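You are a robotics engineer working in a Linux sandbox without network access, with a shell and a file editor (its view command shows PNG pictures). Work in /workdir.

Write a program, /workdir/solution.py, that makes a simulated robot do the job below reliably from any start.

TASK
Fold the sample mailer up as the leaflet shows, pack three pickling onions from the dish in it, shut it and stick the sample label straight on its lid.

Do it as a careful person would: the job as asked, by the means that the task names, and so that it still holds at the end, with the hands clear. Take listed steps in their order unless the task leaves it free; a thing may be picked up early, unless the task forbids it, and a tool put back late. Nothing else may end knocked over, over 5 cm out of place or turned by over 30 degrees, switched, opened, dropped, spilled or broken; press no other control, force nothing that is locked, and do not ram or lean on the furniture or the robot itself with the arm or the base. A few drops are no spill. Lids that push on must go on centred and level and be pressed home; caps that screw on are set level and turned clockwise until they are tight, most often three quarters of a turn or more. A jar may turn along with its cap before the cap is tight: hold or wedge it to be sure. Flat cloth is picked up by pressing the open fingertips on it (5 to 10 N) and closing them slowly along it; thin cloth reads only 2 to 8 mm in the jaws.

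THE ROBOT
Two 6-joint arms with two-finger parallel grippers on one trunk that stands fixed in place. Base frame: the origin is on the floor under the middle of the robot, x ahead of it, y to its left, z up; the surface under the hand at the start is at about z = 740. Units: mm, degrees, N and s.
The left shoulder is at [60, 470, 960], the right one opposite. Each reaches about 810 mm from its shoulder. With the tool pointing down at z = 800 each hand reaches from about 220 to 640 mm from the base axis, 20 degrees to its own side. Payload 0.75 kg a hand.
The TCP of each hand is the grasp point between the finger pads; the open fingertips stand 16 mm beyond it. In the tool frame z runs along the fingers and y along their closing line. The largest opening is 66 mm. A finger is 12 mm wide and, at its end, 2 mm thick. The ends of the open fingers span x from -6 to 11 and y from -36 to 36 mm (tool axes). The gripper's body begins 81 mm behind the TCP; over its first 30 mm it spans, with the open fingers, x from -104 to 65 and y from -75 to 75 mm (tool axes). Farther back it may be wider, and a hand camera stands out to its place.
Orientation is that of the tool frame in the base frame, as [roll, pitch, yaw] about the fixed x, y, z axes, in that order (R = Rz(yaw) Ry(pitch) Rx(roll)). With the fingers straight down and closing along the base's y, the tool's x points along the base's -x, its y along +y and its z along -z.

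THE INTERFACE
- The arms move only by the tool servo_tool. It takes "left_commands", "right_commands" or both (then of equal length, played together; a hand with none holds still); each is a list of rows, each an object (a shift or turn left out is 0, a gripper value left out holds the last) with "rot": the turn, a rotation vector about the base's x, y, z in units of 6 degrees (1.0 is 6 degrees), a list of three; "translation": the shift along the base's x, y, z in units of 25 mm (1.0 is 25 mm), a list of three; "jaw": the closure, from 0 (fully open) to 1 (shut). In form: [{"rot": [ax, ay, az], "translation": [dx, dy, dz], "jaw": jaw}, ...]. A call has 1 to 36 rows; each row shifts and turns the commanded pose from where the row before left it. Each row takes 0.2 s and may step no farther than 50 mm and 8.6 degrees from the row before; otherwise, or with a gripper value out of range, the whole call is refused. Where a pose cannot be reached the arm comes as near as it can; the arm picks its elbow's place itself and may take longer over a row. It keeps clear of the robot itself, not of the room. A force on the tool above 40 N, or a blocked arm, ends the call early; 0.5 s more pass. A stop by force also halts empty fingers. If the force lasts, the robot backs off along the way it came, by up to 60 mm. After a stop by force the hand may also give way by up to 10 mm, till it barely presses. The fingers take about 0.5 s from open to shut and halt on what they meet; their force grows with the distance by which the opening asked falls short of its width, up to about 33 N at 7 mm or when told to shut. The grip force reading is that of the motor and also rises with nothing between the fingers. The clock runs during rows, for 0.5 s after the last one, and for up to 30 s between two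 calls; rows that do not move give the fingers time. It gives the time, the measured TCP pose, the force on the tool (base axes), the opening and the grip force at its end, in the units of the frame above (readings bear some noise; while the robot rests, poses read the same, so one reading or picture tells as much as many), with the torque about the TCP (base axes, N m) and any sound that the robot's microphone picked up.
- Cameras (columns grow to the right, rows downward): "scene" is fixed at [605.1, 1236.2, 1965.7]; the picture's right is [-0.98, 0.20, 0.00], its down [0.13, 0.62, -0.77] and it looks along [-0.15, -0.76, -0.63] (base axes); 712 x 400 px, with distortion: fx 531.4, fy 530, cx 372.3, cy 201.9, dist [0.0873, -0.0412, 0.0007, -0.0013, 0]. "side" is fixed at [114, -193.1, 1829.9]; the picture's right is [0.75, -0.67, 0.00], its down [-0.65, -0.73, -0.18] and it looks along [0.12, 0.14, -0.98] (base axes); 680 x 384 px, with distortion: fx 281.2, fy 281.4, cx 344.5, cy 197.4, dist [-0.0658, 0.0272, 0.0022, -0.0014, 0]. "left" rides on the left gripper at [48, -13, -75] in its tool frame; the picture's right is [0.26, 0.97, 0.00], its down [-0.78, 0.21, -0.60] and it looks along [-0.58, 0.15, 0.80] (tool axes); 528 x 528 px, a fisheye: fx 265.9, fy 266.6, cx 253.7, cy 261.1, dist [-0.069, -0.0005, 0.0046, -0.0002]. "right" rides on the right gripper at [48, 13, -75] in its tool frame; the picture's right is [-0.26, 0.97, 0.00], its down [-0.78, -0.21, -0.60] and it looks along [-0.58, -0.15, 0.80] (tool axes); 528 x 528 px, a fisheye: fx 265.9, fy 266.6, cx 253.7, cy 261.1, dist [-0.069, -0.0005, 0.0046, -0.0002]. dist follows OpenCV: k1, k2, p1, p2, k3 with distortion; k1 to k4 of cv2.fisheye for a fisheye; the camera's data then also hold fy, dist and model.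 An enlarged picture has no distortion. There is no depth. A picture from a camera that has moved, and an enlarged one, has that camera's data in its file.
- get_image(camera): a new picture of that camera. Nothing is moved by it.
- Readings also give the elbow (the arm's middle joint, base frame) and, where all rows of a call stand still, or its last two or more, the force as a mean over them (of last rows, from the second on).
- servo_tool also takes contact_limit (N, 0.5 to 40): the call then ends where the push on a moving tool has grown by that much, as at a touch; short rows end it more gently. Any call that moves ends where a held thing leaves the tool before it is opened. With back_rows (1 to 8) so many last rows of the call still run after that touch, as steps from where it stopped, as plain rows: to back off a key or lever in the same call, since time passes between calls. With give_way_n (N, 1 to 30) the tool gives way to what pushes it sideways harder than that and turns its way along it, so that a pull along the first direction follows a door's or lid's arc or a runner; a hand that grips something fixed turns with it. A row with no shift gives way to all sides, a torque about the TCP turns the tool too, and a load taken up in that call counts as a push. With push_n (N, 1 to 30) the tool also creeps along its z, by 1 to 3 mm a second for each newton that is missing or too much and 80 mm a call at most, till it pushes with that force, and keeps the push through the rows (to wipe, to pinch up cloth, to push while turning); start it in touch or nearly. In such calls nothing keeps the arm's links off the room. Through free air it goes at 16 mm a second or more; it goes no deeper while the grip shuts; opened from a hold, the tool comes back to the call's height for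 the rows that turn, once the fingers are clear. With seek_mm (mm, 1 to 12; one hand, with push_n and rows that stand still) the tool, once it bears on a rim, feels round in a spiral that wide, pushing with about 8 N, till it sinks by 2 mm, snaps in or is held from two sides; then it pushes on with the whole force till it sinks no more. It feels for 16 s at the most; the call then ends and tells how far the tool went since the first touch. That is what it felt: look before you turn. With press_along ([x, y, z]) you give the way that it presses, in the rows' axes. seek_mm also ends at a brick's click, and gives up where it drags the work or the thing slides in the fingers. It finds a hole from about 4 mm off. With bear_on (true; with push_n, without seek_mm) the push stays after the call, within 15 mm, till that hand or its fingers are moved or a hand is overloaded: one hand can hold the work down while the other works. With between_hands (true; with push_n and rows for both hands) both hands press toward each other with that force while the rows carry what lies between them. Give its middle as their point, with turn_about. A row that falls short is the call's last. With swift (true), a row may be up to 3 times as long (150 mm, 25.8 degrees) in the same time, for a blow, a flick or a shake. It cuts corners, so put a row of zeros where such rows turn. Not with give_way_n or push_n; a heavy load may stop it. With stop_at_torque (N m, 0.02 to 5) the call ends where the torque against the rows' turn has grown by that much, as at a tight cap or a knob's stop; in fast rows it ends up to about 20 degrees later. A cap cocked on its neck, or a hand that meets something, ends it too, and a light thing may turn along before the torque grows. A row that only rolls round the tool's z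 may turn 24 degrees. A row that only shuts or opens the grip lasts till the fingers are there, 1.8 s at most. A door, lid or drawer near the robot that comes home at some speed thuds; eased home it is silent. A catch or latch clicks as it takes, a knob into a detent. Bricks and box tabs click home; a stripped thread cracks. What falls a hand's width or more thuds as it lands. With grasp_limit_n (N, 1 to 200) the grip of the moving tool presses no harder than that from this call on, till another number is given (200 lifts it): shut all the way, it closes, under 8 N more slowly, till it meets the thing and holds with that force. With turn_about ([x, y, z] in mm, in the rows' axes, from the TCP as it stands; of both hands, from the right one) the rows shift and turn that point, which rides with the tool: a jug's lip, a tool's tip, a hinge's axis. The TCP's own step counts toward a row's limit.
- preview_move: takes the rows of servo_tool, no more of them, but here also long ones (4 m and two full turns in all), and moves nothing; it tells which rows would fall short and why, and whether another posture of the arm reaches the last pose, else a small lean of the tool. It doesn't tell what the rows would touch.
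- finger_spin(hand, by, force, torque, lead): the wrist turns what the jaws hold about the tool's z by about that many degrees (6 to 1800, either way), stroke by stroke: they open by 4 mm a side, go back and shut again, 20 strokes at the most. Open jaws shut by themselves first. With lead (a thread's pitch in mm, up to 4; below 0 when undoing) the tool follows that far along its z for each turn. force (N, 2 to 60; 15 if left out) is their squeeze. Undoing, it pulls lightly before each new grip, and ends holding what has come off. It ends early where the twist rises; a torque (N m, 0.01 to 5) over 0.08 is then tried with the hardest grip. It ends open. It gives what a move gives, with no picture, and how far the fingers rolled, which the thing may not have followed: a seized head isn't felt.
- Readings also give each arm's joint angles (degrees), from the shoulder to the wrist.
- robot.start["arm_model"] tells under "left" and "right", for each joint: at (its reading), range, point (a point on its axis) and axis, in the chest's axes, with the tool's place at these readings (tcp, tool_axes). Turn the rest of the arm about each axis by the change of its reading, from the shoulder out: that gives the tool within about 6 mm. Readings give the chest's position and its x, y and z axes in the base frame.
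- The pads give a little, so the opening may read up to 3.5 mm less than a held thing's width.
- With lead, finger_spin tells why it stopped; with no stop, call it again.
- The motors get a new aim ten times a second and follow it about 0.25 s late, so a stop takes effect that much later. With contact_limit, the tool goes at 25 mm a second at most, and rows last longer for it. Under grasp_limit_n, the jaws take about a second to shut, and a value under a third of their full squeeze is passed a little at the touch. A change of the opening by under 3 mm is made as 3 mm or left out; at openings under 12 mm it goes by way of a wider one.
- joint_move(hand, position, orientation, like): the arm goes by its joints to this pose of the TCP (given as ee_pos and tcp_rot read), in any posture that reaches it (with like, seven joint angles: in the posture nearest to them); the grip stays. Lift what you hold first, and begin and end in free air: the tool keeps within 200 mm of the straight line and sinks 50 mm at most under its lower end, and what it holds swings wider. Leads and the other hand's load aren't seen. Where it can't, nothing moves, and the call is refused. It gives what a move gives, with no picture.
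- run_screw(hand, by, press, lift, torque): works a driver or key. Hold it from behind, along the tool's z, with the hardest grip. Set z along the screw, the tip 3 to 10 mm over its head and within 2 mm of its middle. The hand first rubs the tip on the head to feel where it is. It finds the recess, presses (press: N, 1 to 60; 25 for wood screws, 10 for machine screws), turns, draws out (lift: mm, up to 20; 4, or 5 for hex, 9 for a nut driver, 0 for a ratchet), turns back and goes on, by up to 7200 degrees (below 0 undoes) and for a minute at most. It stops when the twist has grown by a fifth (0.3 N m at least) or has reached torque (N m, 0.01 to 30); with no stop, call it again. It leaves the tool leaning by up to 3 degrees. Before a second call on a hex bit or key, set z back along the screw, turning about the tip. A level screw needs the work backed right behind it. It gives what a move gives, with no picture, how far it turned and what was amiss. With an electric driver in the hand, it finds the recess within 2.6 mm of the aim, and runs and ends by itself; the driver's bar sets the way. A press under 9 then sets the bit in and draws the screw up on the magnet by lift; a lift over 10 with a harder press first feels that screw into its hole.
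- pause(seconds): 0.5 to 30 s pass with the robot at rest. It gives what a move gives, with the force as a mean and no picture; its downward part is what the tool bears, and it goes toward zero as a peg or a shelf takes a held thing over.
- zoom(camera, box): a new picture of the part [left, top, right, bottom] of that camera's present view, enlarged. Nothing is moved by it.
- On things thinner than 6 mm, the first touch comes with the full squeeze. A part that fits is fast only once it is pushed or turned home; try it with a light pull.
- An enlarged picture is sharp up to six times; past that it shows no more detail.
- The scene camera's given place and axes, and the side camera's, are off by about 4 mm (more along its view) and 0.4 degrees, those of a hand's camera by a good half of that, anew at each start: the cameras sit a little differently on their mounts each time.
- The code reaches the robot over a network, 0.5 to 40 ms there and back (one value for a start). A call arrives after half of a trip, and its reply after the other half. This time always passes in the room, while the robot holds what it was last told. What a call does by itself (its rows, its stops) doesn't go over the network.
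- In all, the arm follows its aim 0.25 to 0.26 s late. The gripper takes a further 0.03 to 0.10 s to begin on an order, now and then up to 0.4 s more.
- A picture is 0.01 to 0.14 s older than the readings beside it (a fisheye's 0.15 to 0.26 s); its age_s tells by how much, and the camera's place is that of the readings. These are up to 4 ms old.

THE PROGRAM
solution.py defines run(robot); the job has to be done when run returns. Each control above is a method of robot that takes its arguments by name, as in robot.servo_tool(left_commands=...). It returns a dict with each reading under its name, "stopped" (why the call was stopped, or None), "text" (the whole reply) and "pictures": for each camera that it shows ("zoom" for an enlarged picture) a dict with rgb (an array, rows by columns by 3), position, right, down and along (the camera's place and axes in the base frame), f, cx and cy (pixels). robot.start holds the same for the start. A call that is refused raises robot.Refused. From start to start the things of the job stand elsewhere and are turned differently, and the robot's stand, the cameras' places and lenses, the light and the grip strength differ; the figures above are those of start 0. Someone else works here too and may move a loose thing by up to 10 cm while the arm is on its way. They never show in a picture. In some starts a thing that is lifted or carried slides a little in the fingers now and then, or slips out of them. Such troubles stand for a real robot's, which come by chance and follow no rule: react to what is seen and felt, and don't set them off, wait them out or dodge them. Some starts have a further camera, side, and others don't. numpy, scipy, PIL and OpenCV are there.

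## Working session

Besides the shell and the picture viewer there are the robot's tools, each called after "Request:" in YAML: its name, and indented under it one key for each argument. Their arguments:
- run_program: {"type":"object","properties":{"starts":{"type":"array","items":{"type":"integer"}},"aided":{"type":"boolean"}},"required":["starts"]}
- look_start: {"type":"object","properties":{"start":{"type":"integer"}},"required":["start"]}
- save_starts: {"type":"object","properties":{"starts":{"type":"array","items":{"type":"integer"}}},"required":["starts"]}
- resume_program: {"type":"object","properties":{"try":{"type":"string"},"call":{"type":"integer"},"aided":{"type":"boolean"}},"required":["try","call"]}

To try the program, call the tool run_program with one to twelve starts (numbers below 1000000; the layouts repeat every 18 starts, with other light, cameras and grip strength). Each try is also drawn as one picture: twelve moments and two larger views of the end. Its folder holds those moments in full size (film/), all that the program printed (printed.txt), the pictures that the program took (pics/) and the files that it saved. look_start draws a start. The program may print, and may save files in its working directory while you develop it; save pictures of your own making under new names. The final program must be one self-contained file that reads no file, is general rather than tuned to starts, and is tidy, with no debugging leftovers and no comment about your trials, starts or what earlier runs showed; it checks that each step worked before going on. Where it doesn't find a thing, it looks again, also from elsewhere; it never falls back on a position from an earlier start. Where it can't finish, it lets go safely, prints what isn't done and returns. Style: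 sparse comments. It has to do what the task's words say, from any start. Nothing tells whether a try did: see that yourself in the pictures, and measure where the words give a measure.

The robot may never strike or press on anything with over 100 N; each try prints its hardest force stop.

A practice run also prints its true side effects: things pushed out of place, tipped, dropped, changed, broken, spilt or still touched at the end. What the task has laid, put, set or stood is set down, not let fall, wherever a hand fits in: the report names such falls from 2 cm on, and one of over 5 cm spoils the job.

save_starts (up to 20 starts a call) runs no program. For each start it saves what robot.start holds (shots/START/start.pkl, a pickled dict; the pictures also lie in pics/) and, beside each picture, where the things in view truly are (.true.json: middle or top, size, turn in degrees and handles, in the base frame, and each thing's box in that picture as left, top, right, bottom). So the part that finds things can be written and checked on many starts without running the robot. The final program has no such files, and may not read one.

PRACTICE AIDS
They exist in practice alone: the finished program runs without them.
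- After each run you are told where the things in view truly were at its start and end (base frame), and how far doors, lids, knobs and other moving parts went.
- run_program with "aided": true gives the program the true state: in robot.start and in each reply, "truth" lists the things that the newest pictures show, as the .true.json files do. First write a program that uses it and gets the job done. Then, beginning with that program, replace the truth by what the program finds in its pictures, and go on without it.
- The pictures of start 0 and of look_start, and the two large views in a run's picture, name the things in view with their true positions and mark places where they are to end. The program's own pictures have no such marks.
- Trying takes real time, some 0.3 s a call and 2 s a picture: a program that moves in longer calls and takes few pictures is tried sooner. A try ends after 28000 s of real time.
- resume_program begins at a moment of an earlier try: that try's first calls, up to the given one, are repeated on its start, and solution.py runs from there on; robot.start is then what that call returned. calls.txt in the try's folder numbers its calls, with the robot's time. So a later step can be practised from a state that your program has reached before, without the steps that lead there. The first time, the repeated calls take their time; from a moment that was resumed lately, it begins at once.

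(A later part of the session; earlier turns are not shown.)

Request:
run_program:
  starts: [216,217,218,219,220,221,222,223,224,225,226,227]

```text
start 216: the program ran to its end; ended at 1336 s after 1046 calls; force stops 2, the hardest at 40 N; side effects: none; picture: runs/149_start216/film.png
truly, at the start (base frame, mm): sample mailer middle [288.0, 25.0, 741.0], turned -59.0 degrees; pickling onion middle [442.0, 295.0, 763.0], turned -97.0 degrees; sample mailer inside top [292.0, 27.0, 743.0], turned -59.0 degrees; pickling onion middle [291.0, 313.0, 764.0], turned -97.0 degrees; pickling onion middle [366.0, 299.0, 765.0], turned -97.0 degrees; sample label middle [315.0, -438.0, 815.0], turned -63.0 degrees; sample mailer right outer wall middle [356.0, -88.0, 741.0], turned to -0.0 degrees (shut 90.0, open 0.0); sample mailer right wall top middle [374.0, -118.0, 741.0], turned to 0.0 degrees (shut 90.0, open 0.0); sample mailer right front ear middle [275.0, -124.0, 741.0], turned to -0.0 degrees (shut 90.0, open 0.0); sample mailer right inner wall middle [392.0, -149.0, 741.0], turned to 0.0 degrees (shut 90.0, open 0.0); sample mailer right back ear middle [425.0, -33.0, 741.0], turned to 0.0 degrees (shut 90.0, open 0.0); sample mailer front wall middle [212.0, -21.0, 741.0], turned to 0.0 degrees (shut 90.0, open 0.0); sample mailer back wall middle [365.0, 71.0, 741.0], turned to -0.0 degrees (shut 90.0, open 0.0); sample mailer right lid wing middle [497.0, 20.0, 741.0], turned to 0.0 degrees (shut 90.0, open 0.0); dish middle [366.0, 304.0, 749.0], turned -97.0 degrees; sample mailer lid middle [439.0, 116.0, 741.0], turned to -0.0 degrees (shut 90.0, open 0.0)
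truly, at the end (base frame, mm): sample mailer middle [424.0, -66.0, 741.0], turned -70.0 degrees; pickling onion middle [417.0, -9.0, 762.0], turned -159.0 degrees; sample mailer inside top [427.0, -65.0, 743.0], turned -70.0 degrees; pickling onion middle [436.0, -135.0, 760.0], turned -164.0 degrees; pickling onion middle [405.0, -73.0, 763.0], turned -159.0 degrees; sample label middle [315.0, -438.0, 815.0], turned -63.0 degrees; sample mailer left lid wing middle [401.0, 13.0, 840.0], turned to 102.2 degrees (shut 90.0, open 0.0); sample mailer left wall top middle [391.0, 23.0, 807.0], turned to 82.1 degrees (shut 90.0, open 0.0); sample mailer right lid wing middle [456.0, -141.0, 840.0], turned to 102.8 degrees (shut 90.0, open 0.0); sample mailer right wall top middle [456.0, -156.0, 806.0], turned to 93.6 degrees (shut 90.0, open 0.0); sample mailer left outer wall middle [390.0, 26.0, 774.0], turned to 89.6 degrees (shut 90.0, open 0.0); sample mailer left inner wall middle [393.0, 20.0, 775.0], turned to 97.2 degrees (shut 90.0, open 0.0); sample mailer right outer wall middle [457.0, -159.0, 774.0], turned to 89.6 degrees (shut 90.0, open 0.0); label feeder middle [349.0, -420.0, 777.0], turned -63.0 degrees; sample mailer right inner wall middle [454.0, -153.0, 774.0], turned to 85.8 degrees (shut 90.0, open 0.0); sample mailer left front ear middle [362.0, 12.0, 773.0], turned to 89.5 degrees (shut 90.0, open 0.0)
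truly, parts that move: sample mailer right outer wall turns from 90 (shut) to 0 (open) degrees: -0 at the start, -0.8 to 90.4 on the way, 89.6 at the end; sample mailer right wall top turns from 90 (shut) to 0 (open) degrees: 0 at the start, 0 to 99.4 on the way, 93.6 at the end; sample mailer right front ear turns from 90 (shut) to 0 (open) degrees: -0 at the start, -51.7 to 161.2 on the way, 89.5 at the end; sample mailer right inner wall turns from 90 (shut) to 0 (open) degrees: 0 at the start, 0 to 109.6 on the way, 85.8 at the end; sample mailer right back ear turns from 90 (shut) to 0 (open) degrees: 0 at the start, -57.5 to 164 on the way, 89.5 at the end; sample mailer front wall turns from 90 (shut) to 0 (open) degrees: 0 at the start, 0 to 155 on the way, 89.7 at the end; sample mailer back wall turns from 90 (shut) to 0 (open) degrees: -0 at the start, -0 to 104.5 on the way, 90.9 at the end; sample mailer right lid wing turns from 90 (shut) to 0 (open) degrees: 0 at the start, -2.2 to 172 on the way, 102.8 at the end
Not done: shutting the lid, sticking on the label (the right hand can't reach [ 386. -100.  849.] ([  44.   21.  119.  102.   13. -169.])).

start 217: the program ran to its end; ended at 1367 s after 1095 calls; force stops 2, the hardest at 42 N; side effects: none; picture: runs/149_start217/film.png
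truly, at the start (base frame, mm): sample mailer middle [336.0, -58.0, 741.0], turned -59.0 degrees; pickling onion middle [351.0, 286.0, 763.0], turned 78.0 degrees; sample mailer inside top [339.0, -56.0, 743.0], turned -59.0 degrees; pickling onion middle [499.0, 254.0, 764.0], turned 78.0 degrees; pickling onion middle [426.0, 275.0, 765.0], turned 78.0 degrees; sample label middle [302.0, -378.0, 815.0], turned -74.0 degrees; sample mailer front wall middle [259.0, -103.0, 741.0], turned to 0.0 degrees (shut 90.0, open 0.0); sample mailer back wall middle [412.0, -13.0, 741.0], turned to -0.0 degrees (shut 90.0, open 0.0); sample mailer right outer wall middle [403.0, -171.0, 741.0], turned to -0.0 degrees (shut 90.0, open 0.0); sample mailer right front ear middle [322.0, -206.0, 741.0], turned to -0.0 degrees (shut 90.0, open 0.0); sample mailer right back ear middle [472.0, -117.0, 741.0], turned to 0.0 degrees (shut 90.0, open 0.0); sample mailer left outer wall middle [269.0, 55.0, 741.0], turned to -0.0 degrees (shut 90.0, open 0.0); sample mailer right wall top middle [421.0, -202.0, 741.0], turned to 0.0 degrees (shut 90.0, open 0.0); sample mailer left front ear middle [199.0, 0.0, 741.0], turned to -0.0 degrees (shut 90.0, open 0.0); sample mailer left back ear middle [350.0, 90.0, 741.0], turned to 0.0 degrees (shut 90.0, open 0.0); dish middle [425.0, 270.0, 749.0], turned 78.0 degrees
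truly, at the end (base frame, mm): sample mailer middle [393.0, -35.0, 741.0], turned -81.0 degrees; pickling onion middle [401.0, 21.0, 763.0], turned 10.0 degrees; sample mailer inside top [397.0, -34.0, 743.0], turned -81.0 degrees; pickling onion middle [426.0, -82.0, 764.0], turned 11.0 degrees; pickling onion middle [378.0, -34.0, 762.0], turned 10.0 degrees; sample label middle [391.0, -54.0, 806.0], turned -81.0 degrees; sample mailer left wall top middle [378.0, 59.0, 807.0], turned to 89.1 degrees (shut 90.0, open 0.0); sample mailer right wall top middle [408.0, -129.0, 806.0], turned to 94.0 degrees (shut 90.0, open 0.0); label feeder middle [338.0, -368.0, 777.0], turned -74.0 degrees; sample mailer left outer wall middle [377.0, 63.0, 774.0], turned to 89.6 degrees (shut 90.0, open 0.0); sample mailer left inner wall middle [378.0, 55.0, 775.0], turned to 90.3 degrees (shut 90.0, open 0.0); sample mailer right outer wall middle [409.0, -132.0, 774.0], turned to 89.6 degrees (shut 90.0, open 0.0); sample mailer left lid wing middle [381.0, 46.0, 781.0], turned to 102.4 degrees (shut 90.0, open 0.0); dish middle [426.0, 277.0, 749.0], turned 77.0 degrees; sample mailer right inner wall middle [407.0, -125.0, 774.0], turned to 85.3 degrees (shut 90.0, open 0.0); sample mailer right lid wing middle [407.0, -115.0, 781.0], turned to 103.1 degrees (shut 90.0, open 0.0)
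truly, parts that move: sample mailer front wall turns from 90 (shut) to 0 (open) degrees: 0 at the start, 0 to 154.7 on the way, 89.2 at the end; sample mailer back wall turns from 90 (shut) to 0 (open) degrees: -0 at the start, -0 to 103.7 on the way, 91.2 at the end; sample mailer right outer wall turns from 90 (shut) to 0 (open) degrees: -0 at the start, -0.7 to 90.5 on the way, 89.6 at the end; sample mailer right front ear turns from 90 (shut) to 0 (open) degrees: -0 at the start, -50.8 to 165.1 on the way, 89.5 at the end; sample mailer right back ear turns from 90 (shut) to 0 (open) degrees: 0 at the start, -42.5 to 158.8 on the way, 89.5 at the end; sample mailer left outer wall turns from 90 (shut) to 0 (open) degrees: -0 at the start, -0 to 90.4 on the way, 89.6 at the end; sample mailer right wall top turns from 90 (shut) to 0 (open) degrees: 0 at the start, 0 to 99.5 on the way, 94 at the end; sample mailer left front ear turns from 90 (shut) to 0 (open) degrees: -0 at the start, -57 to 163.3 on the way, 89.5 at the end

start 218: the program ran to its end; ended at 1292 s after 1046 calls; force stops 1, the hardest at 40 N; side effects: none; picture: runs/149_start218/film.png
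truly, at the start (base frame, mm): sample mailer middle [288.0, 27.0, 741.0], turned -80.0 degrees; pickling onion middle [400.0, 262.0, 763.0], turned -157.0 degrees; sample mailer inside top [292.0, 27.0, 743.0], turned -80.0 degrees; pickling onion middle [341.0, 402.0, 764.0], turned -157.0 degrees; pickling onion middle [365.0, 330.0, 765.0], turned -157.0 degrees; sample label middle [334.0, -396.0, 815.0], turned -107.0 degrees; dish middle [370.0, 332.0, 749.0], turned -157.0 degrees; sample mailer left lid wing middle [442.0, 167.0, 741.0], turned to 0.0 degrees (shut 90.0, open 0.0); sample mailer left back ear middle [353.0, 160.0, 741.0], turned to 0.0 degrees (shut 90.0, open 0.0); sample mailer left inner wall middle [252.0, 226.0, 741.0], turned to 0.0 degrees (shut 90.0, open 0.0); sample mailer left wall top middle [259.0, 191.0, 741.0], turned to 0.0 degrees (shut 90.0, open 0.0); sample mailer left outer wall middle [265.0, 156.0, 741.0], turned to -0.0 degrees (shut 90.0, open 0.0); sample mailer right outer wall middle [310.0, -102.0, 741.0], turned to -0.0 degrees (shut 90.0, open 0.0); sample mailer front wall middle [200.0, 11.0, 741.0], turned to 0.0 degrees (shut 90.0, open 0.0); sample mailer back wall middle [375.0, 42.0, 741.0], turned to -0.0 degrees (shut 90.0, open 0.0); sample mailer right front ear middle [222.0, -107.0, 741.0], turned to -0.0 degrees (shut 90.0, open 0.0)
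truly, at the end (base frame, mm): sample mailer middle [395.0, -30.0, 741.0], turned -82.0 degrees; pickling onion middle [407.0, 27.0, 762.0], turned 10.0 degrees; sample mailer inside top [399.0, -30.0, 743.0], turned -82.0 degrees; pickling onion middle [433.0, -78.0, 764.0], turned 9.0 degrees; pickling onion middle [386.0, -34.0, 763.0], turned 11.0 degrees; sample label middle [396.0, -50.0, 806.0], turned -81.0 degrees; sample mailer left wall top middle [382.0, 64.0, 806.0], turned to 92.5 degrees (shut 90.0, open 0.0); sample mailer right wall top middle [409.0, -125.0, 806.0], turned to 94.4 degrees (shut 90.0, open 0.0); sample mailer left outer wall middle [381.0, 67.0, 774.0], turned to 89.6 degrees (shut 90.0, open 0.0); sample mailer right outer wall middle [410.0, -128.0, 774.0], turned to 89.6 degrees (shut 90.0, open 0.0); sample mailer left inner wall middle [382.0, 60.0, 774.0], turned to 86.8 degrees (shut 90.0, open 0.0); sample mailer left lid wing middle [385.0, 51.0, 781.0], turned to 102.3 degrees (shut 90.0, open 0.0); sample mailer right inner wall middle [409.0, -121.0, 774.0], turned to 85.0 degrees (shut 90.0, open 0.0); sample mailer right lid wing middle [408.0, -111.0, 781.0], turned to 103.1 degrees (shut 90.0, open 0.0); sample mailer left front ear middle [350.0, 59.0, 773.0], turned to 89.5 degrees (shut 90.0, open 0.0); label feeder middle [371.0, -406.0, 777.0], turned -107.0 degrees
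truly, parts that move: sample mailer left lid wing turns from 90 (shut) to 0 (open) degrees: 0 at the start, 0 to 172 on the way, 102.3 at the end; sample mailer left back ear turns from 90 (shut) to 0 (open) degrees: 0 at the start, -42.6 to 160 on the way, 89.5 at the end; sample mailer left inner wall turns from 90 (shut) to 0 (open) degrees: 0 at the start, 0 to 109.4 on the way, 86.8 at the end; sample mailer left wall top turns from 90 (shut) to 0 (open) degrees: 0 at the start, -0.8 to 99.6 on the way, 92.5 at the end; sample mailer left outer wall turns from 90 (shut) to 0 (open) degrees: -0 at the start, -0.1 to 90.4 on the way, 89.6 at the end; sample mailer right outer wall turns from 90 (shut) to 0 (open) degrees: -0 at the start, -1 to 90.4 on the way, 89.6 at the end; sample mailer front wall turns from 90 (shut) to 0 (open) degrees: 0 at the start, 0 to 154.8 on the way, 89.2 at the end; sample mailer back wall turns from 90 (shut) to 0 (open) degrees: -0 at the start, -0 to 104.5 on the way, 91.2 at the end

start 219: the program ran to its end; ended at 1329 s after 1052 calls; force stops 1, the hardest at 40 N; side effects: none; picture: runs/149_start219/film.png
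truly, at the start (base frame, mm): sample mailer middle [292.0, -5.0, 741.0], turned -128.0 degrees; pickling onion middle [365.0, 387.0, 763.0], turned 42.0 degrees; sample mailer inside top [295.0, -7.0, 743.0], turned -128.0 degrees; pickling onion middle [420.0, 334.0, 765.0], turned 42.0 degrees; pickling onion middle [467.0, 274.0, 764.0], turned 42.0 degrees; sample label middle [290.0, -420.0, 815.0], turned -82.0 degrees; dish middle [416.0, 330.0, 749.0], turned 42.0 degrees; sample mailer left inner wall middle [416.0, 155.0, 741.0], turned to 0.0 degrees (shut 90.0, open 0.0); sample mailer left wall top middle [395.0, 127.0, 741.0], turned to 0.0 degrees (shut 90.0, open 0.0); sample mailer left front ear middle [297.0, 144.0, 741.0], turned to -0.0 degrees (shut 90.0, open 0.0); sample mailer left outer wall middle [373.0, 99.0, 741.0], turned to -0.0 degrees (shut 90.0, open 0.0); sample mailer back wall middle [363.0, -59.0, 741.0], turned to -0.0 degrees (shut 90.0, open 0.0); sample mailer right outer wall middle [212.0, -108.0, 741.0], turned to -0.0 degrees (shut 90.0, open 0.0); sample mailer front wall middle [222.0, 50.0, 741.0], turned to 0.0 degrees (shut 90.0, open 0.0); sample mailer right back ear middle [288.0, -153.0, 741.0], turned to 0.0 degrees (shut 90.0, open 0.0); sample mailer right front ear middle [149.0, -46.0, 741.0], turned to -0.0 degrees (shut 90.0, open 0.0)
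truly, at the end (base frame, mm): sample mailer middle [397.0, -27.0, 741.0], turned -80.0 degrees; pickling onion middle [409.0, 30.0, 763.0], turned -172.0 degrees; sample mailer inside top [401.0, -26.0, 743.0], turned -80.0 degrees; pickling onion middle [419.0, -78.0, 764.0], turned -171.0 degrees; sample label middle [395.0, -45.0, 806.0], turned -80.0 degrees; sample mailer left wall top middle [381.0, 67.0, 807.0], turned to 89.4 degrees (shut 90.0, open 0.0); sample mailer right wall top middle [413.0, -121.0, 806.0], turned to 94.0 degrees (shut 90.0, open 0.0); sample mailer left outer wall middle [380.0, 70.0, 774.0], turned to 89.6 degrees (shut 90.0, open 0.0); sample mailer right outer wall middle [413.0, -124.0, 774.0], turned to 89.6 degrees (shut 90.0, open 0.0); sample mailer left inner wall middle [381.0, 63.0, 775.0], turned to 89.9 degrees (shut 90.0, open 0.0); sample mailer right inner wall middle [412.0, -117.0, 774.0], turned to 85.4 degrees (shut 90.0, open 0.0); sample mailer left lid wing middle [384.0, 54.0, 781.0], turned to 102.4 degrees (shut 90.0, open 0.0); sample mailer right lid wing middle [411.0, -107.0, 781.0], turned to 103.1 degrees (shut 90.0, open 0.0); dish middle [416.0, 330.0, 749.0], turned 42.0 degrees; label feeder middle [328.0, -414.0, 777.0], turned -82.0 degrees; sample mailer lid middle [397.0, -27.0, 804.0], turned to 91.2 degrees (shut 90.0, open 0.0)
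truly, parts that move: sample mailer left inner wall turns from 90 (shut) to 0 (open) degrees: 0 at the start, -0.1 to 106 on the way, 89.9 at the end; sample mailer left wall top turns from 90 (shut) to 0 (open) degrees: 0 at the start, -0.7 to 97.9 on the way, 89.4 at the end; sample mailer left front ear turns from 90 (shut) to 0 (open) degrees: -0 at the start, -60.9 to 139.8 on the way, 89.5 at the end; sample mailer left outer wall turns from 90 (shut) to 0 (open) degrees: -0 at the start, -0.1 to 90.4 on the way, 89.6 at the end; sample mailer back wall turns from 90 (shut) to 0 (open) degrees: -0 at the start, -0 to 103.7 on the way, 91.2 at the end; sample mailer right outer wall turns from 90 (shut) to 0 (open) degrees: -0 at the start, -0.7 to 90.5 on the way, 89.6 at the end; sample mailer front wall turns from 90 (shut) to 0 (open) degrees: 0 at the start, 0 to 155.9 on the way, 89.2 at the end; sample mailer right back ear turns from 90 (shut) to 0 (open) degrees: 0 at the start, -69.5 to 164.7 on the way, 89.5 at the end

start 220: the program ran to its end; ended at 1301 s after 1051 calls; force stops 0; side effects: none; picture: runs/149_start220/film.png
truly, at the start (base frame, mm): sample mailer middle [253.0, -23.0, 741.0], turned -101.0 degrees; pickling onion middle [357.0, 408.0, 764.0], turned 164.0 degrees; sample mailer inside top [257.0, -23.0, 743.0], turned -101.0 degrees; pickling onion middle [313.0, 262.0, 763.0], turned 164.0 degrees; pickling onion middle [330.0, 337.0, 765.0], turned 164.0 degrees; sample label middle [316.0, -431.0, 815.0], turned -84.0 degrees; dish middle [335.0, 335.0, 749.0], turned 164.0 degrees; sample mailer back wall middle [341.0, -39.0, 741.0], turned to -0.0 degrees (shut 90.0, open 0.0); sample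 mailer lid middle [427.0, -55.0, 741.0], turned to -0.0 degrees (shut 90.0, open 0.0); sample mailer right back ear middle [317.0, -157.0, 741.0], turned to 0.0 degrees (shut 90.0, open 0.0); sample mailer right lid wing middle [406.0, -164.0, 741.0], turned to 0.0 degrees (shut 90.0, open 0.0); sample mailer left back ear middle [361.0, 79.0, 741.0], turned to 0.0 degrees (shut 90.0, open 0.0); sample mailer left lid wing middle [447.0, 54.0, 741.0], turned to 0.0 degrees (shut 90.0, open 0.0); sample mailer left inner wall middle [290.0, 176.0, 741.0], turned to 0.0 degrees (shut 90.0, open 0.0); sample mailer right outer wall middle [229.0, -151.0, 741.0], turned to -0.0 degrees (shut 90.0, open 0.0); sample mailer tuck flap middle [509.0, -70.0, 741.0], turned to -0.0 degrees (shut 90.0, open 0.0)
truly, at the end (base frame, mm): sample mailer middle [393.0, -23.0, 741.0], turned -84.0 degrees; pickling onion middle [412.0, 33.0, 762.0], turned 8.0 degrees; sample mailer inside top [397.0, -23.0, 743.0], turned -84.0 degrees; pickling onion middle [428.0, -71.0, 764.0], turned 8.0 degrees; pickling onion middle [385.0, -24.0, 763.0], turned 7.0 degrees; sample label middle [392.0, -43.0, 806.0], turned -83.0 degrees; sample mailer right wall top middle [403.0, -118.0, 806.0], turned to 93.5 degrees (shut 90.0, open 0.0); sample mailer left wall top middle [383.0, 71.0, 806.0], turned to 92.4 degrees (shut 90.0, open 0.0); sample mailer right outer wall middle [404.0, -121.0, 774.0], turned to 89.6 degrees (shut 90.0, open 0.0); sample mailer left outer wall middle [383.0, 75.0, 774.0], turned to 89.6 degrees (shut 90.0, open 0.0); sample mailer right front ear middle [372.0, -121.0, 773.0], turned to 89.5 degrees (shut 90.0, open 0.0); sample mailer right inner wall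 middle [403.0, -114.0, 774.0], turned to 85.9 degrees (shut 90.0, open 0.0); sample mailer left inner wall middle [384.0, 68.0, 774.0], turned to 87.0 degrees (shut 90.0, open 0.0); sample mailer left lid wing middle [386.0, 58.0, 781.0], turned to 102.4 degrees (shut 90.0, open 0.0); sample mailer right lid wing middle [403.0, -104.0, 781.0], turned to 103.1 degrees (shut 90.0, open 0.0); dish middle [335.0, 335.0, 749.0], turned 164.0 degrees
truly, parts that move: sample mailer back wall turns from 90 (shut) to 0 (open) degrees: -0 at the start, -0 to 104.3 on the way, 91.2 at the end; sample mailer lid turns from 90 (shut) to 0 (open) degrees: -0 at the start, -4.9 to 91.5 on the way, 91.2 at the end; sample mailer right back ear turns from 90 (shut) to 0 (open) degrees: 0 at the start, -44.5 to 158.9 on the way, 89.5 at the end; sample mailer right lid wing turns from 90 (shut) to 0 (open) degrees: 0 at the start, -6.8 to 172 on the way, 103.1 at the end; sample mailer left back ear turns from 90 (shut) to 0 (open) degrees: 0 at the start, -44.5 to 166.8 on the way, 89.5 at the end; sample mailer left lid wing turns from 90 (shut) to 0 (open) degrees: 0 at the start, 0 to 172 on the way, 102.4 at the end; sample mailer left inner wall turns from 90 (shut) to 0 (open) degrees: 0 at the start, -0.1 to 109.1 on the way, 87 at the end; sample mailer right outer wall turns from 90 (shut) to 0 (open) degrees: -0 at the start, -1.4 to 90.4 on the way, 89.6 at the end

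start 221: the program ran to its end; ended at 1392 s after 1116 calls; force stops 2, the hardest at 40 N; side effects: none; picture: runs/149_start221/film.png
truly, at the start (base frame, mm): sample mailer middle [247.0, 21.0, 741.0], turned -97.0 degrees; pickling onion middle [288.0, 322.0, 764.0], turned -112.0 degrees; sample mailer inside top [251.0, 21.0, 743.0], turned -97.0 degrees; pickling onion middle [428.0, 264.0, 763.0], turned -112.0 degrees; pickling onion middle [356.0, 289.0, 765.0], turned -112.0 degrees; sample label middle [278.0, -434.0, 815.0], turned -52.0 degrees; dish middle [358.0, 293.0, 749.0], turned -112.0 degrees; sample mailer left inner wall middle [273.0, 222.0, 741.0], turned to 0.0 degrees (shut 90.0, open 0.0); sample mailer left wall top middle [268.0, 187.0, 741.0], turned to 0.0 degrees (shut 90.0, open 0.0); sample mailer left back ear middle [349.0, 129.0, 741.0], turned to 0.0 degrees (shut 90.0, open 0.0); sample mailer left outer wall middle [264.0, 151.0, 741.0], turned to -0.0 degrees (shut 90.0, open 0.0); sample mailer back wall middle [336.0, 10.0, 741.0], turned to -0.0 degrees (shut 90.0, open 0.0); sample mailer right back ear middle [319.0, -109.0, 741.0], turned to 0.0 degrees (shut 90.0, open 0.0); sample mailer right outer wall middle [230.0, -108.0, 741.0], turned to -0.0 degrees (shut 90.0, open 0.0); sample mailer right wall top middle [226.0, -144.0, 741.0], turned to 0.0 degrees (shut 90.0, open 0.0); sample mailer left lid wing middle [436.0, 109.0, 741.0], turned to 0.0 degrees (shut 90.0, open 0.0)
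truly, at the end (base frame, mm): sample mailer middle [388.0, -28.0, 741.0], turned -85.0 degrees; pickling onion middle [400.0, 29.0, 762.0], turned -173.0 degrees; sample mailer inside top [392.0, -27.0, 743.0], turned -85.0 degrees; pickling onion middle [408.0, -79.0, 764.0], turned -173.0 degrees; pickling onion middle [372.0, -31.0, 763.0], turned -174.0 degrees; sample label middle [386.0, -47.0, 806.0], turned -85.0 degrees; sample mailer left wall top middle [379.0, 67.0, 806.0], turned to 92.4 degrees (shut 90.0, open 0.0); sample mailer right wall top middle [397.0, -122.0, 806.0], turned to 92.0 degrees (shut 90.0, open 0.0); sample mailer left outer wall middle [378.0, 70.0, 774.0], turned to 89.6 degrees (shut 90.0, open 0.0); sample mailer left inner wall middle [379.0, 63.0, 774.0], turned to 86.9 degrees (shut 90.0, open 0.0); sample mailer right outer wall middle [397.0, -126.0, 774.0], turned to 89.6 degrees (shut 90.0, open 0.0); sample mailer left lid wing middle [381.0, 54.0, 781.0], turned to 101.7 degrees (shut 90.0, open 0.0); sample mailer right inner wall middle [396.0, -119.0, 774.0], turned to 87.3 degrees (shut 90.0, open 0.0); sample mailer right lid wing middle [397.0, -109.0, 781.0], turned to 103.1 degrees (shut 90.0, open 0.0); dish middle [358.0, 294.0, 749.0], turned -112.0 degrees; label feeder middle [308.0, -411.0, 777.0], turned -52.0 degrees
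truly, parts that move: sample mailer left inner wall turns from 90 (shut) to 0 (open) degrees: 0 at the start, -0.2 to 109.4 on the way, 86.9 at the end; sample mailer left wall top turns from 90 (shut) to 0 (open) degrees: 0 at the start, -0.7 to 99.9 on the way, 92.4 at the end; sample mailer left back ear turns from 90 (shut) to 0 (open) degrees: 0 at the start, -43.7 to 162.7 on the way, 89.5 at the end; sample mailer left outer wall turns from 90 (shut) to 0 (open) degrees: -0 at the start, -0.1 to 90.4 on the way, 89.6 at the end; sample mailer back wall turns from 90 (shut) to 0 (open) degrees: -0 at the start, -0 to 104.1 on the way, 91.2 at the end; sample mailer right back ear turns from 90 (shut) to 0 (open) degrees: 0 at the start, -43.7 to 160.4 on the way, 89.5 at the end; sample mailer right outer wall turns from 90 (shut) to 0 (open) degrees: -0 at the start, -0.8 to 90.4 on the way, 89.6 at the end; sample mailer right wall top turns from 90 (shut) to 0 (open) degrees: 0 at the start, 0 to 99.6 on the way, 92 at the end

start 222: the program ran to its end; ended at 1539 s after 1230 calls; force stops 1, the hardest at 40 N; side effects: none; picture: runs/149_start222/film.png
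truly, at the start (base frame, mm): sample mailer middle [257.0, -26.0, 741.0], turned -119.0 degrees; pickling onion middle [319.0, 399.0, 763.0], turned -16.0 degrees; sample mailer inside top [261.0, -28.0, 743.0], turned -119.0 degrees; pickling onion middle [303.0, 324.0, 765.0], turned -16.0 degrees; pickling onion middle [277.0, 253.0, 764.0], turned -16.0 degrees; sample label middle [310.0, -417.0, 815.0], turned -89.0 degrees; sample mailer left inner wall middle [355.0, 151.0, 741.0], turned to 0.0 degrees (shut 90.0, open 0.0); sample mailer left wall top middle [338.0, 120.0, 741.0], turned to 0.0 degrees (shut 90.0, open 0.0); sample mailer back wall middle [335.0, -70.0, 741.0], turned to -0.0 degrees (shut 90.0, open 0.0); dish middle [298.0, 326.0, 749.0], turned -16.0 degrees; sample mailer left outer wall middle [321.0, 88.0, 741.0], turned to -0.0 degrees (shut 90.0, open 0.0); sample mailer left front ear middle [239.0, 121.0, 741.0], turned to -0.0 degrees (shut 90.0, open 0.0); sample mailer right back ear middle [276.0, -174.0, 741.0], turned to 0.0 degrees (shut 90.0, open 0.0); sample mailer right outer wall middle [194.0, -141.0, 741.0], turned to -0.0 degrees (shut 90.0, open 0.0); sample mailer front wall middle [180.0, 17.0, 741.0], turned to 0.0 degrees (shut 90.0, open 0.0); sample mailer lid middle [412.0, -112.0, 741.0], turned to -0.0 degrees (shut 90.0, open 0.0)
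truly, at the end (base frame, mm): sample mailer middle [390.0, -32.0, 741.0], turned -86.0 degrees; pickling onion middle [405.0, 26.0, 763.0], turned -178.0 degrees; sample mailer inside top [394.0, -32.0, 743.0], turned -86.0 degrees; pickling onion middle [395.0, -74.0, 759.0], turned -116.0 degrees; pickling onion middle [417.0, -29.0, 762.0], turned -175.0 degrees; sample label middle [387.0, -50.0, 806.0], turned -86.0 degrees; sample mailer left wall top middle [382.0, 63.0, 807.0], turned to 87.0 degrees (shut 90.0, open 0.0); sample mailer right wall top middle [397.0, -127.0, 807.0], turned to 90.2 degrees (shut 90.0, open 0.0); sample mailer left outer wall middle [382.0, 66.0, 774.0], turned to 89.6 degrees (shut 90.0, open 0.0); sample mailer right outer wall middle [397.0, -130.0, 774.0], turned to 89.6 degrees (shut 90.0, open 0.0); sample mailer left inner wall middle [382.0, 59.0, 775.0], turned to 92.4 degrees (shut 90.0, open 0.0); sample mailer left lid wing middle [384.0, 51.0, 781.0], turned to 100.4 degrees (shut 90.0, open 0.0); sample mailer right inner wall middle [397.0, -123.0, 775.0], turned to 89.2 degrees (shut 90.0, open 0.0); sample mailer right front ear middle [365.0, -129.0, 773.0], turned to 89.5 degrees (shut 90.0, open 0.0); sample mailer left front ear middle [350.0, 61.0, 773.0], turned to 89.5 degrees (shut 90.0, open 0.0); sample mailer right lid wing middle [397.0, -113.0, 781.0], turned to 103.1 degrees (shut 90.0, open 0.0)
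truly, parts that move: sample mailer left inner wall turns from 90 (shut) to 0 (open) degrees: 0 at the start, -0.3 to 109.4 on the way, 92.4 at the end; sample mailer left wall top turns from 90 (shut) to 0 (open) degrees: 0 at the start, -0.8 to 98.3 on the way, 87 at the end; sample mailer back wall turns from 90 (shut) to 0 (open) degrees: -0 at the start, -0 to 104 on the way, 91.2 at the end; sample mailer left outer wall turns from 90 (shut) to 0 (open) degrees: -0 at the start, -0.1 to 90.4 on the way, 89.6 at the end; sample mailer left front ear turns from 90 (shut) to 0 (open) degrees: -0 at the start, -55.4 to 164.6 on the way, 89.5 at the end; sample mailer right back ear turns from 90 (shut) to 0 (open) degrees: 0 at the start, -46.1 to 162.4 on the way, 89.5 at the end; sample mailer right outer wall turns from 90 (shut) to 0 (open) degrees: -0 at the start, -0.5 to 90.5 on the way, 89.6 at the end; sample mailer front wall turns from 90 (shut) to 0 (open) degrees: 0 at the start, 0 to 154.2 on the way, 89.2 at the end

start 223: the program ran to its end; ended at 1272 s after 986 calls; force stops 0; side effects: none; picture: runs/149_start223/film.png
truly, at the start (base frame, mm): sample mailer middle [338.0, -23.0, 741.0], turned -60.0 degrees; pickling onion middle [272.0, 278.0, 764.0], turned -90.0 degrees; sample mailer inside top [341.0, -21.0, 743.0], turned -60.0 degrees; pickling onion middle [348.0, 272.0, 765.0], turned -90.0 degrees; pickling onion middle [424.0, 277.0, 763.0], turned -90.0 degrees; sample label middle [338.0, -425.0, 815.0], turned -69.0 degrees; sample mailer left back ear middle [353.0, 125.0, 741.0], turned to 0.0 degrees (shut 90.0, open 0.0); sample mailer left lid wing middle [435.0, 162.0, 741.0], turned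 to 0.0 degrees (shut 90.0, open 0.0); dish middle [348.0, 277.0, 749.0], turned -90.0 degrees; sample mailer front wall middle [261.0, -67.0, 741.0], turned to 0.0 degrees (shut 90.0, open 0.0); sample mailer left wall top middle [254.0, 122.0, 741.0], turned to 0.0 degrees (shut 90.0, open 0.0); sample mailer left inner wall middle [236.0, 152.0, 741.0], turned to 0.0 degrees (shut 90.0, open 0.0); sample mailer left outer wall middle [272.0, 91.0, 741.0], turned to -0.0 degrees (shut 90.0, open 0.0); sample mailer right front ear middle [322.0, -170.0, 741.0], turned to -0.0 degrees (shut 90.0, open 0.0); sample mailer left front ear middle [202.0, 37.0, 741.0], turned to -0.0 degrees (shut 90.0, open 0.0); sample mailer back wall middle [415.0, 22.0, 741.0], turned to -0.0 degrees (shut 90.0, open 0.0)
truly, at the end (base frame, mm): sample mailer middle [397.0, -21.0, 741.0], turned -81.0 degrees; pickling onion middle [407.0, 37.0, 764.0], turned -177.0 degrees; sample mailer inside top [401.0, -20.0, 743.0], turned -81.0 degrees; pickling onion middle [422.0, -69.0, 762.0], turned -171.0 degrees; pickling onion middle [381.0, -23.0, 763.0], turned -172.0 degrees; sample label middle [392.0, -40.0, 806.0], turned -80.0 degrees; sample mailer left wall top middle [381.0, 73.0, 806.0], turned to 92.4 degrees (shut 90.0, open 0.0); sample mailer right wall top middle [412.0, -115.0, 806.0], turned to 93.0 degrees (shut 90.0, open 0.0); sample mailer left outer wall middle [381.0, 76.0, 774.0], turned to 89.6 degrees (shut 90.0, open 0.0); sample mailer right outer wall middle [413.0, -118.0, 774.0], turned to 89.6 degrees (shut 90.0, open 0.0); sample mailer left inner wall middle [382.0, 69.0, 774.0], turned to 86.9 degrees (shut 90.0, open 0.0); sample mailer left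 lid wing middle [385.0, 60.0, 781.0], turned to 102.4 degrees (shut 90.0, open 0.0); dish middle [348.0, 277.0, 749.0], turned -90.0 degrees; sample mailer right inner wall middle [412.0, -111.0, 774.0], turned to 86.4 degrees (shut 90.0, open 0.0); sample mailer right lid wing middle [411.0, -101.0, 781.0], turned to 103.1 degrees (shut 90.0, open 0.0); label feeder middle [374.0, -411.0, 777.0], turned -69.0 degrees
truly, parts that move: sample mailer left back ear turns from 90 (shut) to 0 (open) degrees: 0 at the start, -39.3 to 160.3 on the way, 89.5 at the end; sample mailer left lid wing turns from 90 (shut) to 0 (open) degrees: 0 at the start, 0 to 172 on the way, 102.4 at the end; sample mailer front wall turns from 90 (shut) to 0 (open) degrees: 0 at the start, 0 to 153.3 on the way, 89.2 at the end; sample mailer left wall top turns from 90 (shut) to 0 (open) degrees: 0 at the start, -0.8 to 99.1 on the way, 92.4 at the end; sample mailer left inner wall turns from 90 (shut) to 0 (open) degrees: 0 at the start, 0 to 108 on the way, 86.9 at the end; sample mailer left outer wall turns from 90 (shut) to 0 (open) degrees: -0 at the start, -0.1 to 90.4 on the way, 89.6 at the end; sample mailer right front ear turns from 90 (shut) to 0 (open) degrees: -0 at the start, -46 to 160.8 on the way, 89.5 at the end; sample mailer left front ear turns from 90 (shut) to 0 (open) degrees: -0 at the start, -52 to 166.3 on the way, 89.5 at the end

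start 224: the program ran to its end; ended at 1192 s after 932 calls; force stops 0; side effects: none; picture: runs/149_start224/film.png
truly, at the start (base frame, mm): sample mailer middle [237.0, 3.0, 741.0], turned -97.0 degrees; pickling onion middle [363.0, 276.0, 764.0], turned -81.0 degrees; sample mailer inside top [241.0, 2.0, 743.0], turned -97.0 degrees; pickling onion middle [512.0, 300.0, 763.0], turned -81.0 degrees; pickling onion middle [438.0, 283.0, 765.0], turned -81.0 degrees; sample label middle [301.0, -395.0, 815.0], turned -112.0 degrees; dish middle [437.0, 288.0, 749.0], turned -81.0 degrees; sample mailer back wall middle [326.0, -9.0, 741.0], turned to -0.0 degrees (shut 90.0, open 0.0); sample mailer lid middle [412.0, -20.0, 741.0], turned to -0.0 degrees (shut 90.0, open 0.0); sample mailer right back ear middle [309.0, -128.0, 741.0], turned to 0.0 degrees (shut 90.0, open 0.0); sample mailer right lid wing middle [398.0, -130.0, 741.0], turned to 0.0 degrees (shut 90.0, open 0.0); sample mailer left back ear middle [340.0, 110.0, 741.0], turned to 0.0 degrees (shut 90.0, open 0.0); sample mailer left lid wing middle [427.0, 90.0, 741.0], turned to 0.0 degrees (shut 90.0, open 0.0); sample mailer tuck flap middle [495.0, -31.0, 741.0], turned to -0.0 degrees (shut 90.0, open 0.0); sample mailer right outer wall middle [220.0, -127.0, 741.0], turned to -0.0 degrees (shut 90.0, open 0.0); sample mailer right wall top middle [216.0, -163.0, 741.0], turned to 0.0 degrees (shut 90.0, open 0.0)
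truly, at the end (base frame, mm): sample mailer middle [387.0, -29.0, 741.0], turned -85.0 degrees; pickling onion middle [402.0, 25.0, 763.0], turned -176.0 degrees; sample mailer inside top [391.0, -28.0, 743.0], turned -85.0 degrees; pickling onion middle [407.0, -79.0, 764.0], turned -175.0 degrees; pickling onion middle [372.0, -31.0, 762.0], turned -176.0 degrees; sample label middle [386.0, -49.0, 806.0], turned -85.0 degrees; sample mailer left wall top middle [379.0, 66.0, 807.0], turned to 89.1 degrees (shut 90.0, open 0.0); sample mailer right wall top middle [395.0, -123.0, 806.0], turned to 93.6 degrees (shut 90.0, open 0.0); sample mailer left outer wall middle [378.0, 70.0, 774.0], turned to 89.6 degrees (shut 90.0, open 0.0); sample mailer left inner wall middle [379.0, 62.0, 775.0], turned to 90.3 degrees (shut 90.0, open 0.0); sample mailer right outer wall middle [395.0, -127.0, 774.0], turned to 89.6 degrees (shut 90.0, open 0.0); sample mailer left lid wing middle [381.0, 53.0, 781.0], turned to 102.4 degrees (shut 90.0, open 0.0); sample mailer left front ear middle [347.0, 63.0, 773.0], turned to 89.5 degrees (shut 90.0, open 0.0); sample mailer right inner wall middle [395.0, -120.0, 774.0], turned to 85.7 degrees (shut 90.0, open 0.0); dish middle [441.0, 285.0, 749.0], turned -79.0 degrees; sample mailer right lid wing middle [395.0, -110.0, 781.0], turned to 103.1 degrees (shut 90.0, open 0.0)
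truly, parts that move: sample mailer back wall turns from 90 (shut) to 0 (open) degrees: -0 at the start, -0 to 103.6 on the way, 91.2 at the end; sample mailer lid turns from 90 (shut) to 0 (open) degrees: -0 at the start, -3.4 to 91.5 on the way, 91.2 at the end; sample mailer right back ear turns from 90 (shut) to 0 (open) degrees: 0 at the start, -44 to 161.3 on the way, 89.5 at the end; sample mailer right lid wing turns from 90 (shut) to 0 (open) degrees: 0 at the start, -9.9 to 172 on the way, 103.1 at the end; sample mailer left back ear turns from 90 (shut) to 0 (open) degrees: 0 at the start, -44 to 159.5 on the way, 89.5 at the end; sample mailer left lid wing turns from 90 (shut) to 0 (open) degrees: 0 at the start, 0 to 172 on the way, 102.4 at the end; sample mailer tuck flap turns from 90 (shut) to 0 (open) degrees: -0 at the start, -0 to 142 on the way, 88.4 at the end; sample mailer right outer wall turns from 90 (shut) to 0 (open) degrees: -0 at the start, -0.2 to 90.4 on the way, 89.6 at the end

start 225: the program ran to its end; ended at 1600 s after 1300 calls; force stops 3, the hardest at 45 N; side effects: none; picture: runs/149_start225/film.png
truly, at the start (base frame, mm): sample mailer middle [274.0, -52.0, 741.0], turned -61.0 degrees; pickling onion middle [382.0, 271.0, 765.0], turned -108.0 degrees; sample mailer inside top [277.0, -50.0, 743.0], turned -61.0 degrees; pickling onion middle [312.0, 300.0, 764.0], turned -108.0 degrees; pickling onion middle [456.0, 251.0, 763.0], turned -108.0 degrees; sample label middle [395.0, -406.0, 815.0], turned -113.0 degrees; dish middle [384.0, 275.0, 749.0], turned -108.0 degrees; sample mailer left lid wing middle [374.0, 131.0, 741.0], turned to 0.0 degrees (shut 90.0, open 0.0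); sample mailer front wall middle [196.0, -95.0, 741.0], turned to 0.0 degrees (shut 90.0, open 0.0); sample mailer left back ear middle [292.0, 96.0, 741.0], turned to 0.0 degrees (shut 90.0, open 0.0); sample mailer right outer wall middle [337.0, -166.0, 741.0], turned to -0.0 degrees (shut 90.0, open 0.0); sample mailer right front ear middle [255.0, -199.0, 741.0], turned to -0.0 degrees (shut 90.0, open 0.0); sample mailer back wall middle [352.0, -8.0, 741.0], turned to -0.0 degrees (shut 90.0, open 0.0); sample mailer right wall top middle [355.0, -198.0, 741.0], turned to 0.0 degrees (shut 90.0, open 0.0); sample mailer right back ear middle [409.0, -114.0, 741.0], turned to 0.0 degrees (shut 90.0, open 0.0); sample mailer left outer wall middle [210.0, 63.0, 741.0], turned to -0.0 degrees (shut 90.0, open 0.0)
truly, at the end (base frame, mm): sample mailer middle [387.0, -28.0, 741.0], turned -85.0 degrees; pickling onion middle [399.0, 26.0, 762.0], turned -174.0 degrees; sample mailer inside top [391.0, -27.0, 743.0], turned -85.0 degrees; pickling onion middle [407.0, -84.0, 764.0], turned -173.0 degrees; pickling onion middle [375.0, -30.0, 763.0], turned -177.0 degrees; sample label middle [383.0, -45.0, 806.0], turned -85.0 degrees; sample mailer left wall top middle [378.0, 67.0, 807.0], turned to 88.4 degrees (shut 90.0, open 0.0); sample mailer right wall top middle [396.0, -123.0, 806.0], turned to 92.1 degrees (shut 90.0, open 0.0); sample mailer left outer wall middle [378.0, 70.0, 774.0], turned to 89.6 degrees (shut 90.0, open 0.0); sample mailer left inner wall middle [378.0, 63.0, 775.0], turned to 91.0 degrees (shut 90.0, open 0.0); sample mailer left lid wing middle [380.0, 54.0, 781.0], turned to 102.4 degrees (shut 90.0, open 0.0); sample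 mailer right outer wall middle [396.0, -126.0, 774.0], turned to 89.6 degrees (shut 90.0, open 0.0); dish middle [383.0, 276.0, 749.0], turned -108.0 degrees; sample mailer right front ear middle [364.0, -126.0, 773.0], turned to 89.5 degrees (shut 90.0, open 0.0); sample mailer right inner wall middle [396.0, -119.0, 774.0], turned to 87.3 degrees (shut 90.0, open 0.0); sample mailer right lid wing middle [396.0, -110.0, 780.0], turned to 99.4 degrees (shut 90.0, open 0.0)
truly, parts that move: sample mailer left lid wing turns from 90 (shut) to 0 (open) degrees: 0 at the start, -5.9 to 172 on the way, 102.4 at the end; sample mailer front wall turns from 90 (shut) to 0 (open) degrees: 0 at the start, 0 to 154.5 on the way, 89.2 at the end; sample mailer left back ear turns from 90 (shut) to 0 (open) degrees: 0 at the start, -55.7 to 159.8 on the way, 89.5 at the end; sample mailer right outer wall turns from 90 (shut) to 0 (open) degrees: -0 at the start, -0.3 to 90.4 on the way, 89.6 at the end; sample mailer right front ear turns from 90 (shut) to 0 (open) degrees: -0 at the start, -49.9 to 162.3 on the way, 89.5 at the end; sample mailer back wall turns from 90 (shut) to 0 (open) degrees: -0 at the start, -0 to 102.8 on the way, 91.2 at the end; sample mailer right wall top turns from 90 (shut) to 0 (open) degrees: 0 at the start, 0 to 99.6 on the way, 92.1 at the end; sample mailer right back ear turns from 90 (shut) to 0 (open) degrees: 0 at the start, -55.7 to 159 on the way, 89.5 at the end

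start 226: the program ran to its end; ended at 1335 s after 1045 calls; force stops 2, the hardest at 40 N; side effects: none; picture: runs/149_start226/film.png
truly, at the start (base frame, mm): sample mailer middle [266.0, 9.0, 741.0], turned -54.0 degrees; pickling onion middle [441.0, 388.0, 763.0], turned -84.0 degrees; sample mailer inside top [269.0, 11.0, 743.0], turned -54.0 degrees; pickling onion middle [365.0, 375.0, 765.0], turned -84.0 degrees; pickling onion middle [290.0, 372.0, 764.0], turned -84.0 degrees; sample label middle [277.0, -361.0, 815.0], turned -92.0 degrees; sample mailer back wall middle [338.0, 61.0, 741.0], turned to -0.0 degrees (shut 90.0, open 0.0); sample mailer front wall middle [193.0, -43.0, 741.0], turned to 0.0 degrees (shut 90.0, open 0.0); sample mailer right outer wall middle [342.0, -98.0, 741.0], turned to -0.0 degrees (shut 90.0, open 0.0); sample mailer right back ear middle [407.0, -38.0, 741.0], turned to 0.0 degrees (shut 90.0, open 0.0); sample mailer right front ear middle [264.0, -140.0, 741.0], turned to -0.0 degrees (shut 90.0, open 0.0); sample mailer left outer wall middle [189.0, 115.0, 741.0], turned to -0.0 degrees (shut 90.0, open 0.0); sample mailer right wall top middle [363.0, -127.0, 741.0], turned to 0.0 degrees (shut 90.0, open 0.0); sample mailer left back ear middle [267.0, 157.0, 741.0], turned to 0.0 degrees (shut 90.0, open 0.0); sample mailer lid middle [409.0, 111.0, 741.0], turned to -0.0 degrees (shut 90.0, open 0.0); dish middle [365.0, 380.0, 749.0], turned -84.0 degrees
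truly, at the end (base frame, mm): sample mailer middle [393.0, -17.0, 741.0], turned -81.0 degrees; pickling onion middle [401.0, 40.0, 763.0], turned -170.0 degrees; sample mailer inside top [397.0, -16.0, 743.0], turned -81.0 degrees; pickling onion middle [416.0, -68.0, 764.0], turned -163.0 degrees; sample label middle [386.0, -37.0, 805.0], turned -82.0 degrees; sample mailer left wall top middle [379.0, 77.0, 806.0], turned to 92.6 degrees (shut 90.0, open 0.0); sample mailer right wall top middle [408.0, -111.0, 806.0], turned to 91.3 degrees (shut 90.0, open 0.0); sample mailer left outer wall middle [378.0, 80.0, 774.0], turned to 89.6 degrees (shut 90.0, open 0.0); sample mailer left inner wall middle [379.0, 73.0, 774.0], turned to 86.8 degrees (shut 90.0, open 0.0); sample mailer left lid wing middle [382.0, 64.0, 781.0], turned to 101.3 degrees (shut 90.0, open 0.0); sample mailer right outer wall middle [408.0, -114.0, 774.0], turned to 89.6 degrees (shut 90.0, open 0.0); sample mailer right front ear middle [376.0, -116.0, 773.0], turned to 89.5 degrees (shut 90.0, open 0.0); sample mailer right inner wall middle [407.0, -107.0, 774.0], turned to 88.1 degrees (shut 90.0, open 0.0); label feeder middle [315.0, -362.0, 777.0], turned -92.0 degrees; sample mailer right lid wing middle [407.0, -97.0, 781.0], turned to 103.1 degrees (shut 90.0, open 0.0); sample mailer lid middle [394.0, -17.0, 804.0], turned to 91.2 degrees (shut 90.0, open 0.0)
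truly, parts that move: sample mailer back wall turns from 90 (shut) to 0 (open) degrees: -0 at the start, -0 to 103.6 on the way, 91.2 at the end; sample mailer front wall turns from 90 (shut) to 0 (open) degrees: 0 at the start, 0 to 154.5 on the way, 89.2 at the end; sample mailer right outer wall turns from 90 (shut) to 0 (open) degrees: -0 at the start, -0.5 to 90.4 on the way, 89.6 at the end; sample mailer right back ear turns from 90 (shut) to 0 (open) degrees: 0 at the start, -50.6 to 161.4 on the way, 89.5 at the end; sample mailer right front ear turns from 90 (shut) to 0 (open) degrees: -0 at the start, -50.8 to 161.9 on the way, 89.5 at the end; sample mailer left outer wall turns from 90 (shut) to 0 (open) degrees: -0 at the start, -0.1 to 90.4 on the way, 89.6 at the end; sample mailer right wall top turns from 90 (shut) to 0 (open) degrees: 0 at the start, 0 to 99.8 on the way, 91.3 at the end; sample mailer left back ear turns from 90 (shut) to 0 (open) degrees: 0 at the start, -50.6 to 158.6 on the way, 89.5 at the end

start 227: the program ran to its end; ended at 1378 s after 1126 calls; force stops 1, the hardest at 43 N; side effects: none; picture: runs/149_start227/film.png
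truly, at the start (base frame, mm): sample mailer middle [288.0, 25.0, 741.0], turned -72.0 degrees; pickling onion middle [439.0, 284.0, 763.0], turned -105.0 degrees; sample mailer inside top [292.0, 27.0, 743.0], turned -72.0 degrees; pickling onion middle [293.0, 324.0, 764.0], turned -105.0 degrees; pickling onion middle [364.0, 299.0, 765.0], turned -105.0 degrees; sample label middle [257.0, -368.0, 815.0], turned -108.0 degrees; sample mailer right outer wall middle [329.0, -99.0, 741.0], turned to -0.0 degrees (shut 90.0, open 0.0); sample mailer right back ear middle [409.0, -62.0, 741.0], turned to 0.0 degrees (shut 90.0, open 0.0); sample mailer back wall middle [373.0, 53.0, 741.0], turned to -0.0 degrees (shut 90.0, open 0.0); sample mailer right wall top middle [340.0, -133.0, 741.0], turned to 0.0 degrees (shut 90.0, open 0.0); dish middle [366.0, 304.0, 749.0], turned -105.0 degrees; sample mailer left back ear middle [334.0, 167.0, 741.0], turned to 0.0 degrees (shut 90.0, open 0.0); sample mailer left lid wing middle [421.0, 186.0, 741.0], turned to 0.0 degrees (shut 90.0, open 0.0); sample mailer right inner wall middle [351.0, -167.0, 741.0], turned to 0.0 degrees (shut 90.0, open 0.0); sample mailer right front ear middle [242.0, -116.0, 741.0], turned to -0.0 degrees (shut 90.0, open 0.0); sample mailer right lid wing middle [490.0, -26.0, 741.0], turned to 0.0 degrees (shut 90.0, open 0.0)
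truly, at the end (base frame, mm): sample mailer middle [400.0, -29.0, 741.0], turned -82.0 degrees; pickling onion middle [416.0, 24.0, 762.0], turned -170.0 degrees; sample mailer inside top [404.0, -28.0, 743.0], turned -82.0 degrees; pickling onion middle [427.0, -78.0, 764.0], turned -172.0 degrees; pickling onion middle [387.0, -31.0, 763.0], turned -172.0 degrees; sample label middle [395.0, -48.0, 806.0], turned -82.0 degrees; sample mailer left wall top middle [387.0, 66.0, 806.0], turned to 92.6 degrees (shut 90.0, open 0.0); sample mailer right wall top middle [414.0, -123.0, 806.0], turned to 94.3 degrees (shut 90.0, open 0.0); sample mailer left outer wall middle [386.0, 69.0, 774.0], turned to 89.6 degrees (shut 90.0, open 0.0); sample mailer right outer wall middle [414.0, -126.0, 774.0], turned to 89.6 degrees (shut 90.0, open 0.0); sample mailer left inner wall middle [387.0, 62.0, 774.0], turned to 86.7 degrees (shut 90.0, open 0.0); sample mailer left lid wing middle [390.0, 52.0, 781.0], turned to 102.4 degrees (shut 90.0, open 0.0); sample mailer right inner wall middle [413.0, -119.0, 774.0], turned to 85.1 degrees (shut 90.0, open 0.0); sample mailer left front ear middle [355.0, 61.0, 773.0], turned to 89.5 degrees (shut 90.0, open 0.0); sample mailer right lid wing middle [413.0, -109.0, 781.0], turned to 103.1 degrees (shut 90.0, open 0.0); dish middle [366.0, 305.0, 749.0], turned -105.0 degrees
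truly, parts that move: sample mailer right outer wall turns from 90 (shut) to 0 (open) degrees: -0 at the start, -0.8 to 90.4 on the way, 89.6 at the end; sample mailer right back ear turns from 90 (shut) to 0 (open) degrees: 0 at the start, -61 to 159.4 on the way, 89.5 at the end; sample mailer back wall turns from 90 (shut) to 0 (open) degrees: -0 at the start, -0 to 103.1 on the way, 91.2 at the end; sample mailer right wall top turns from 90 (shut) to 0 (open) degrees: 0 at the start, 0 to 99.4 on the way, 94.3 at the end; sample mailer left back ear turns from 90 (shut) to 0 (open) degrees: 0 at the start, -61 to 161.5 on the way, 89.5 at the end; sample mailer left lid wing turns from 90 (shut) to 0 (open) degrees: 0 at the start, 0 to 172 on the way, 102.4 at the end; sample mailer right inner wall turns from 90 (shut) to 0 (open) degrees: 0 at the start, -0.1 to 106.8 on the way, 85.1 at the end; sample mailer right front ear turns from 90 (shut) to 0 (open) degrees: -0 at the start, -47.7 to 158.4 on the way, 89.5 at the end
```

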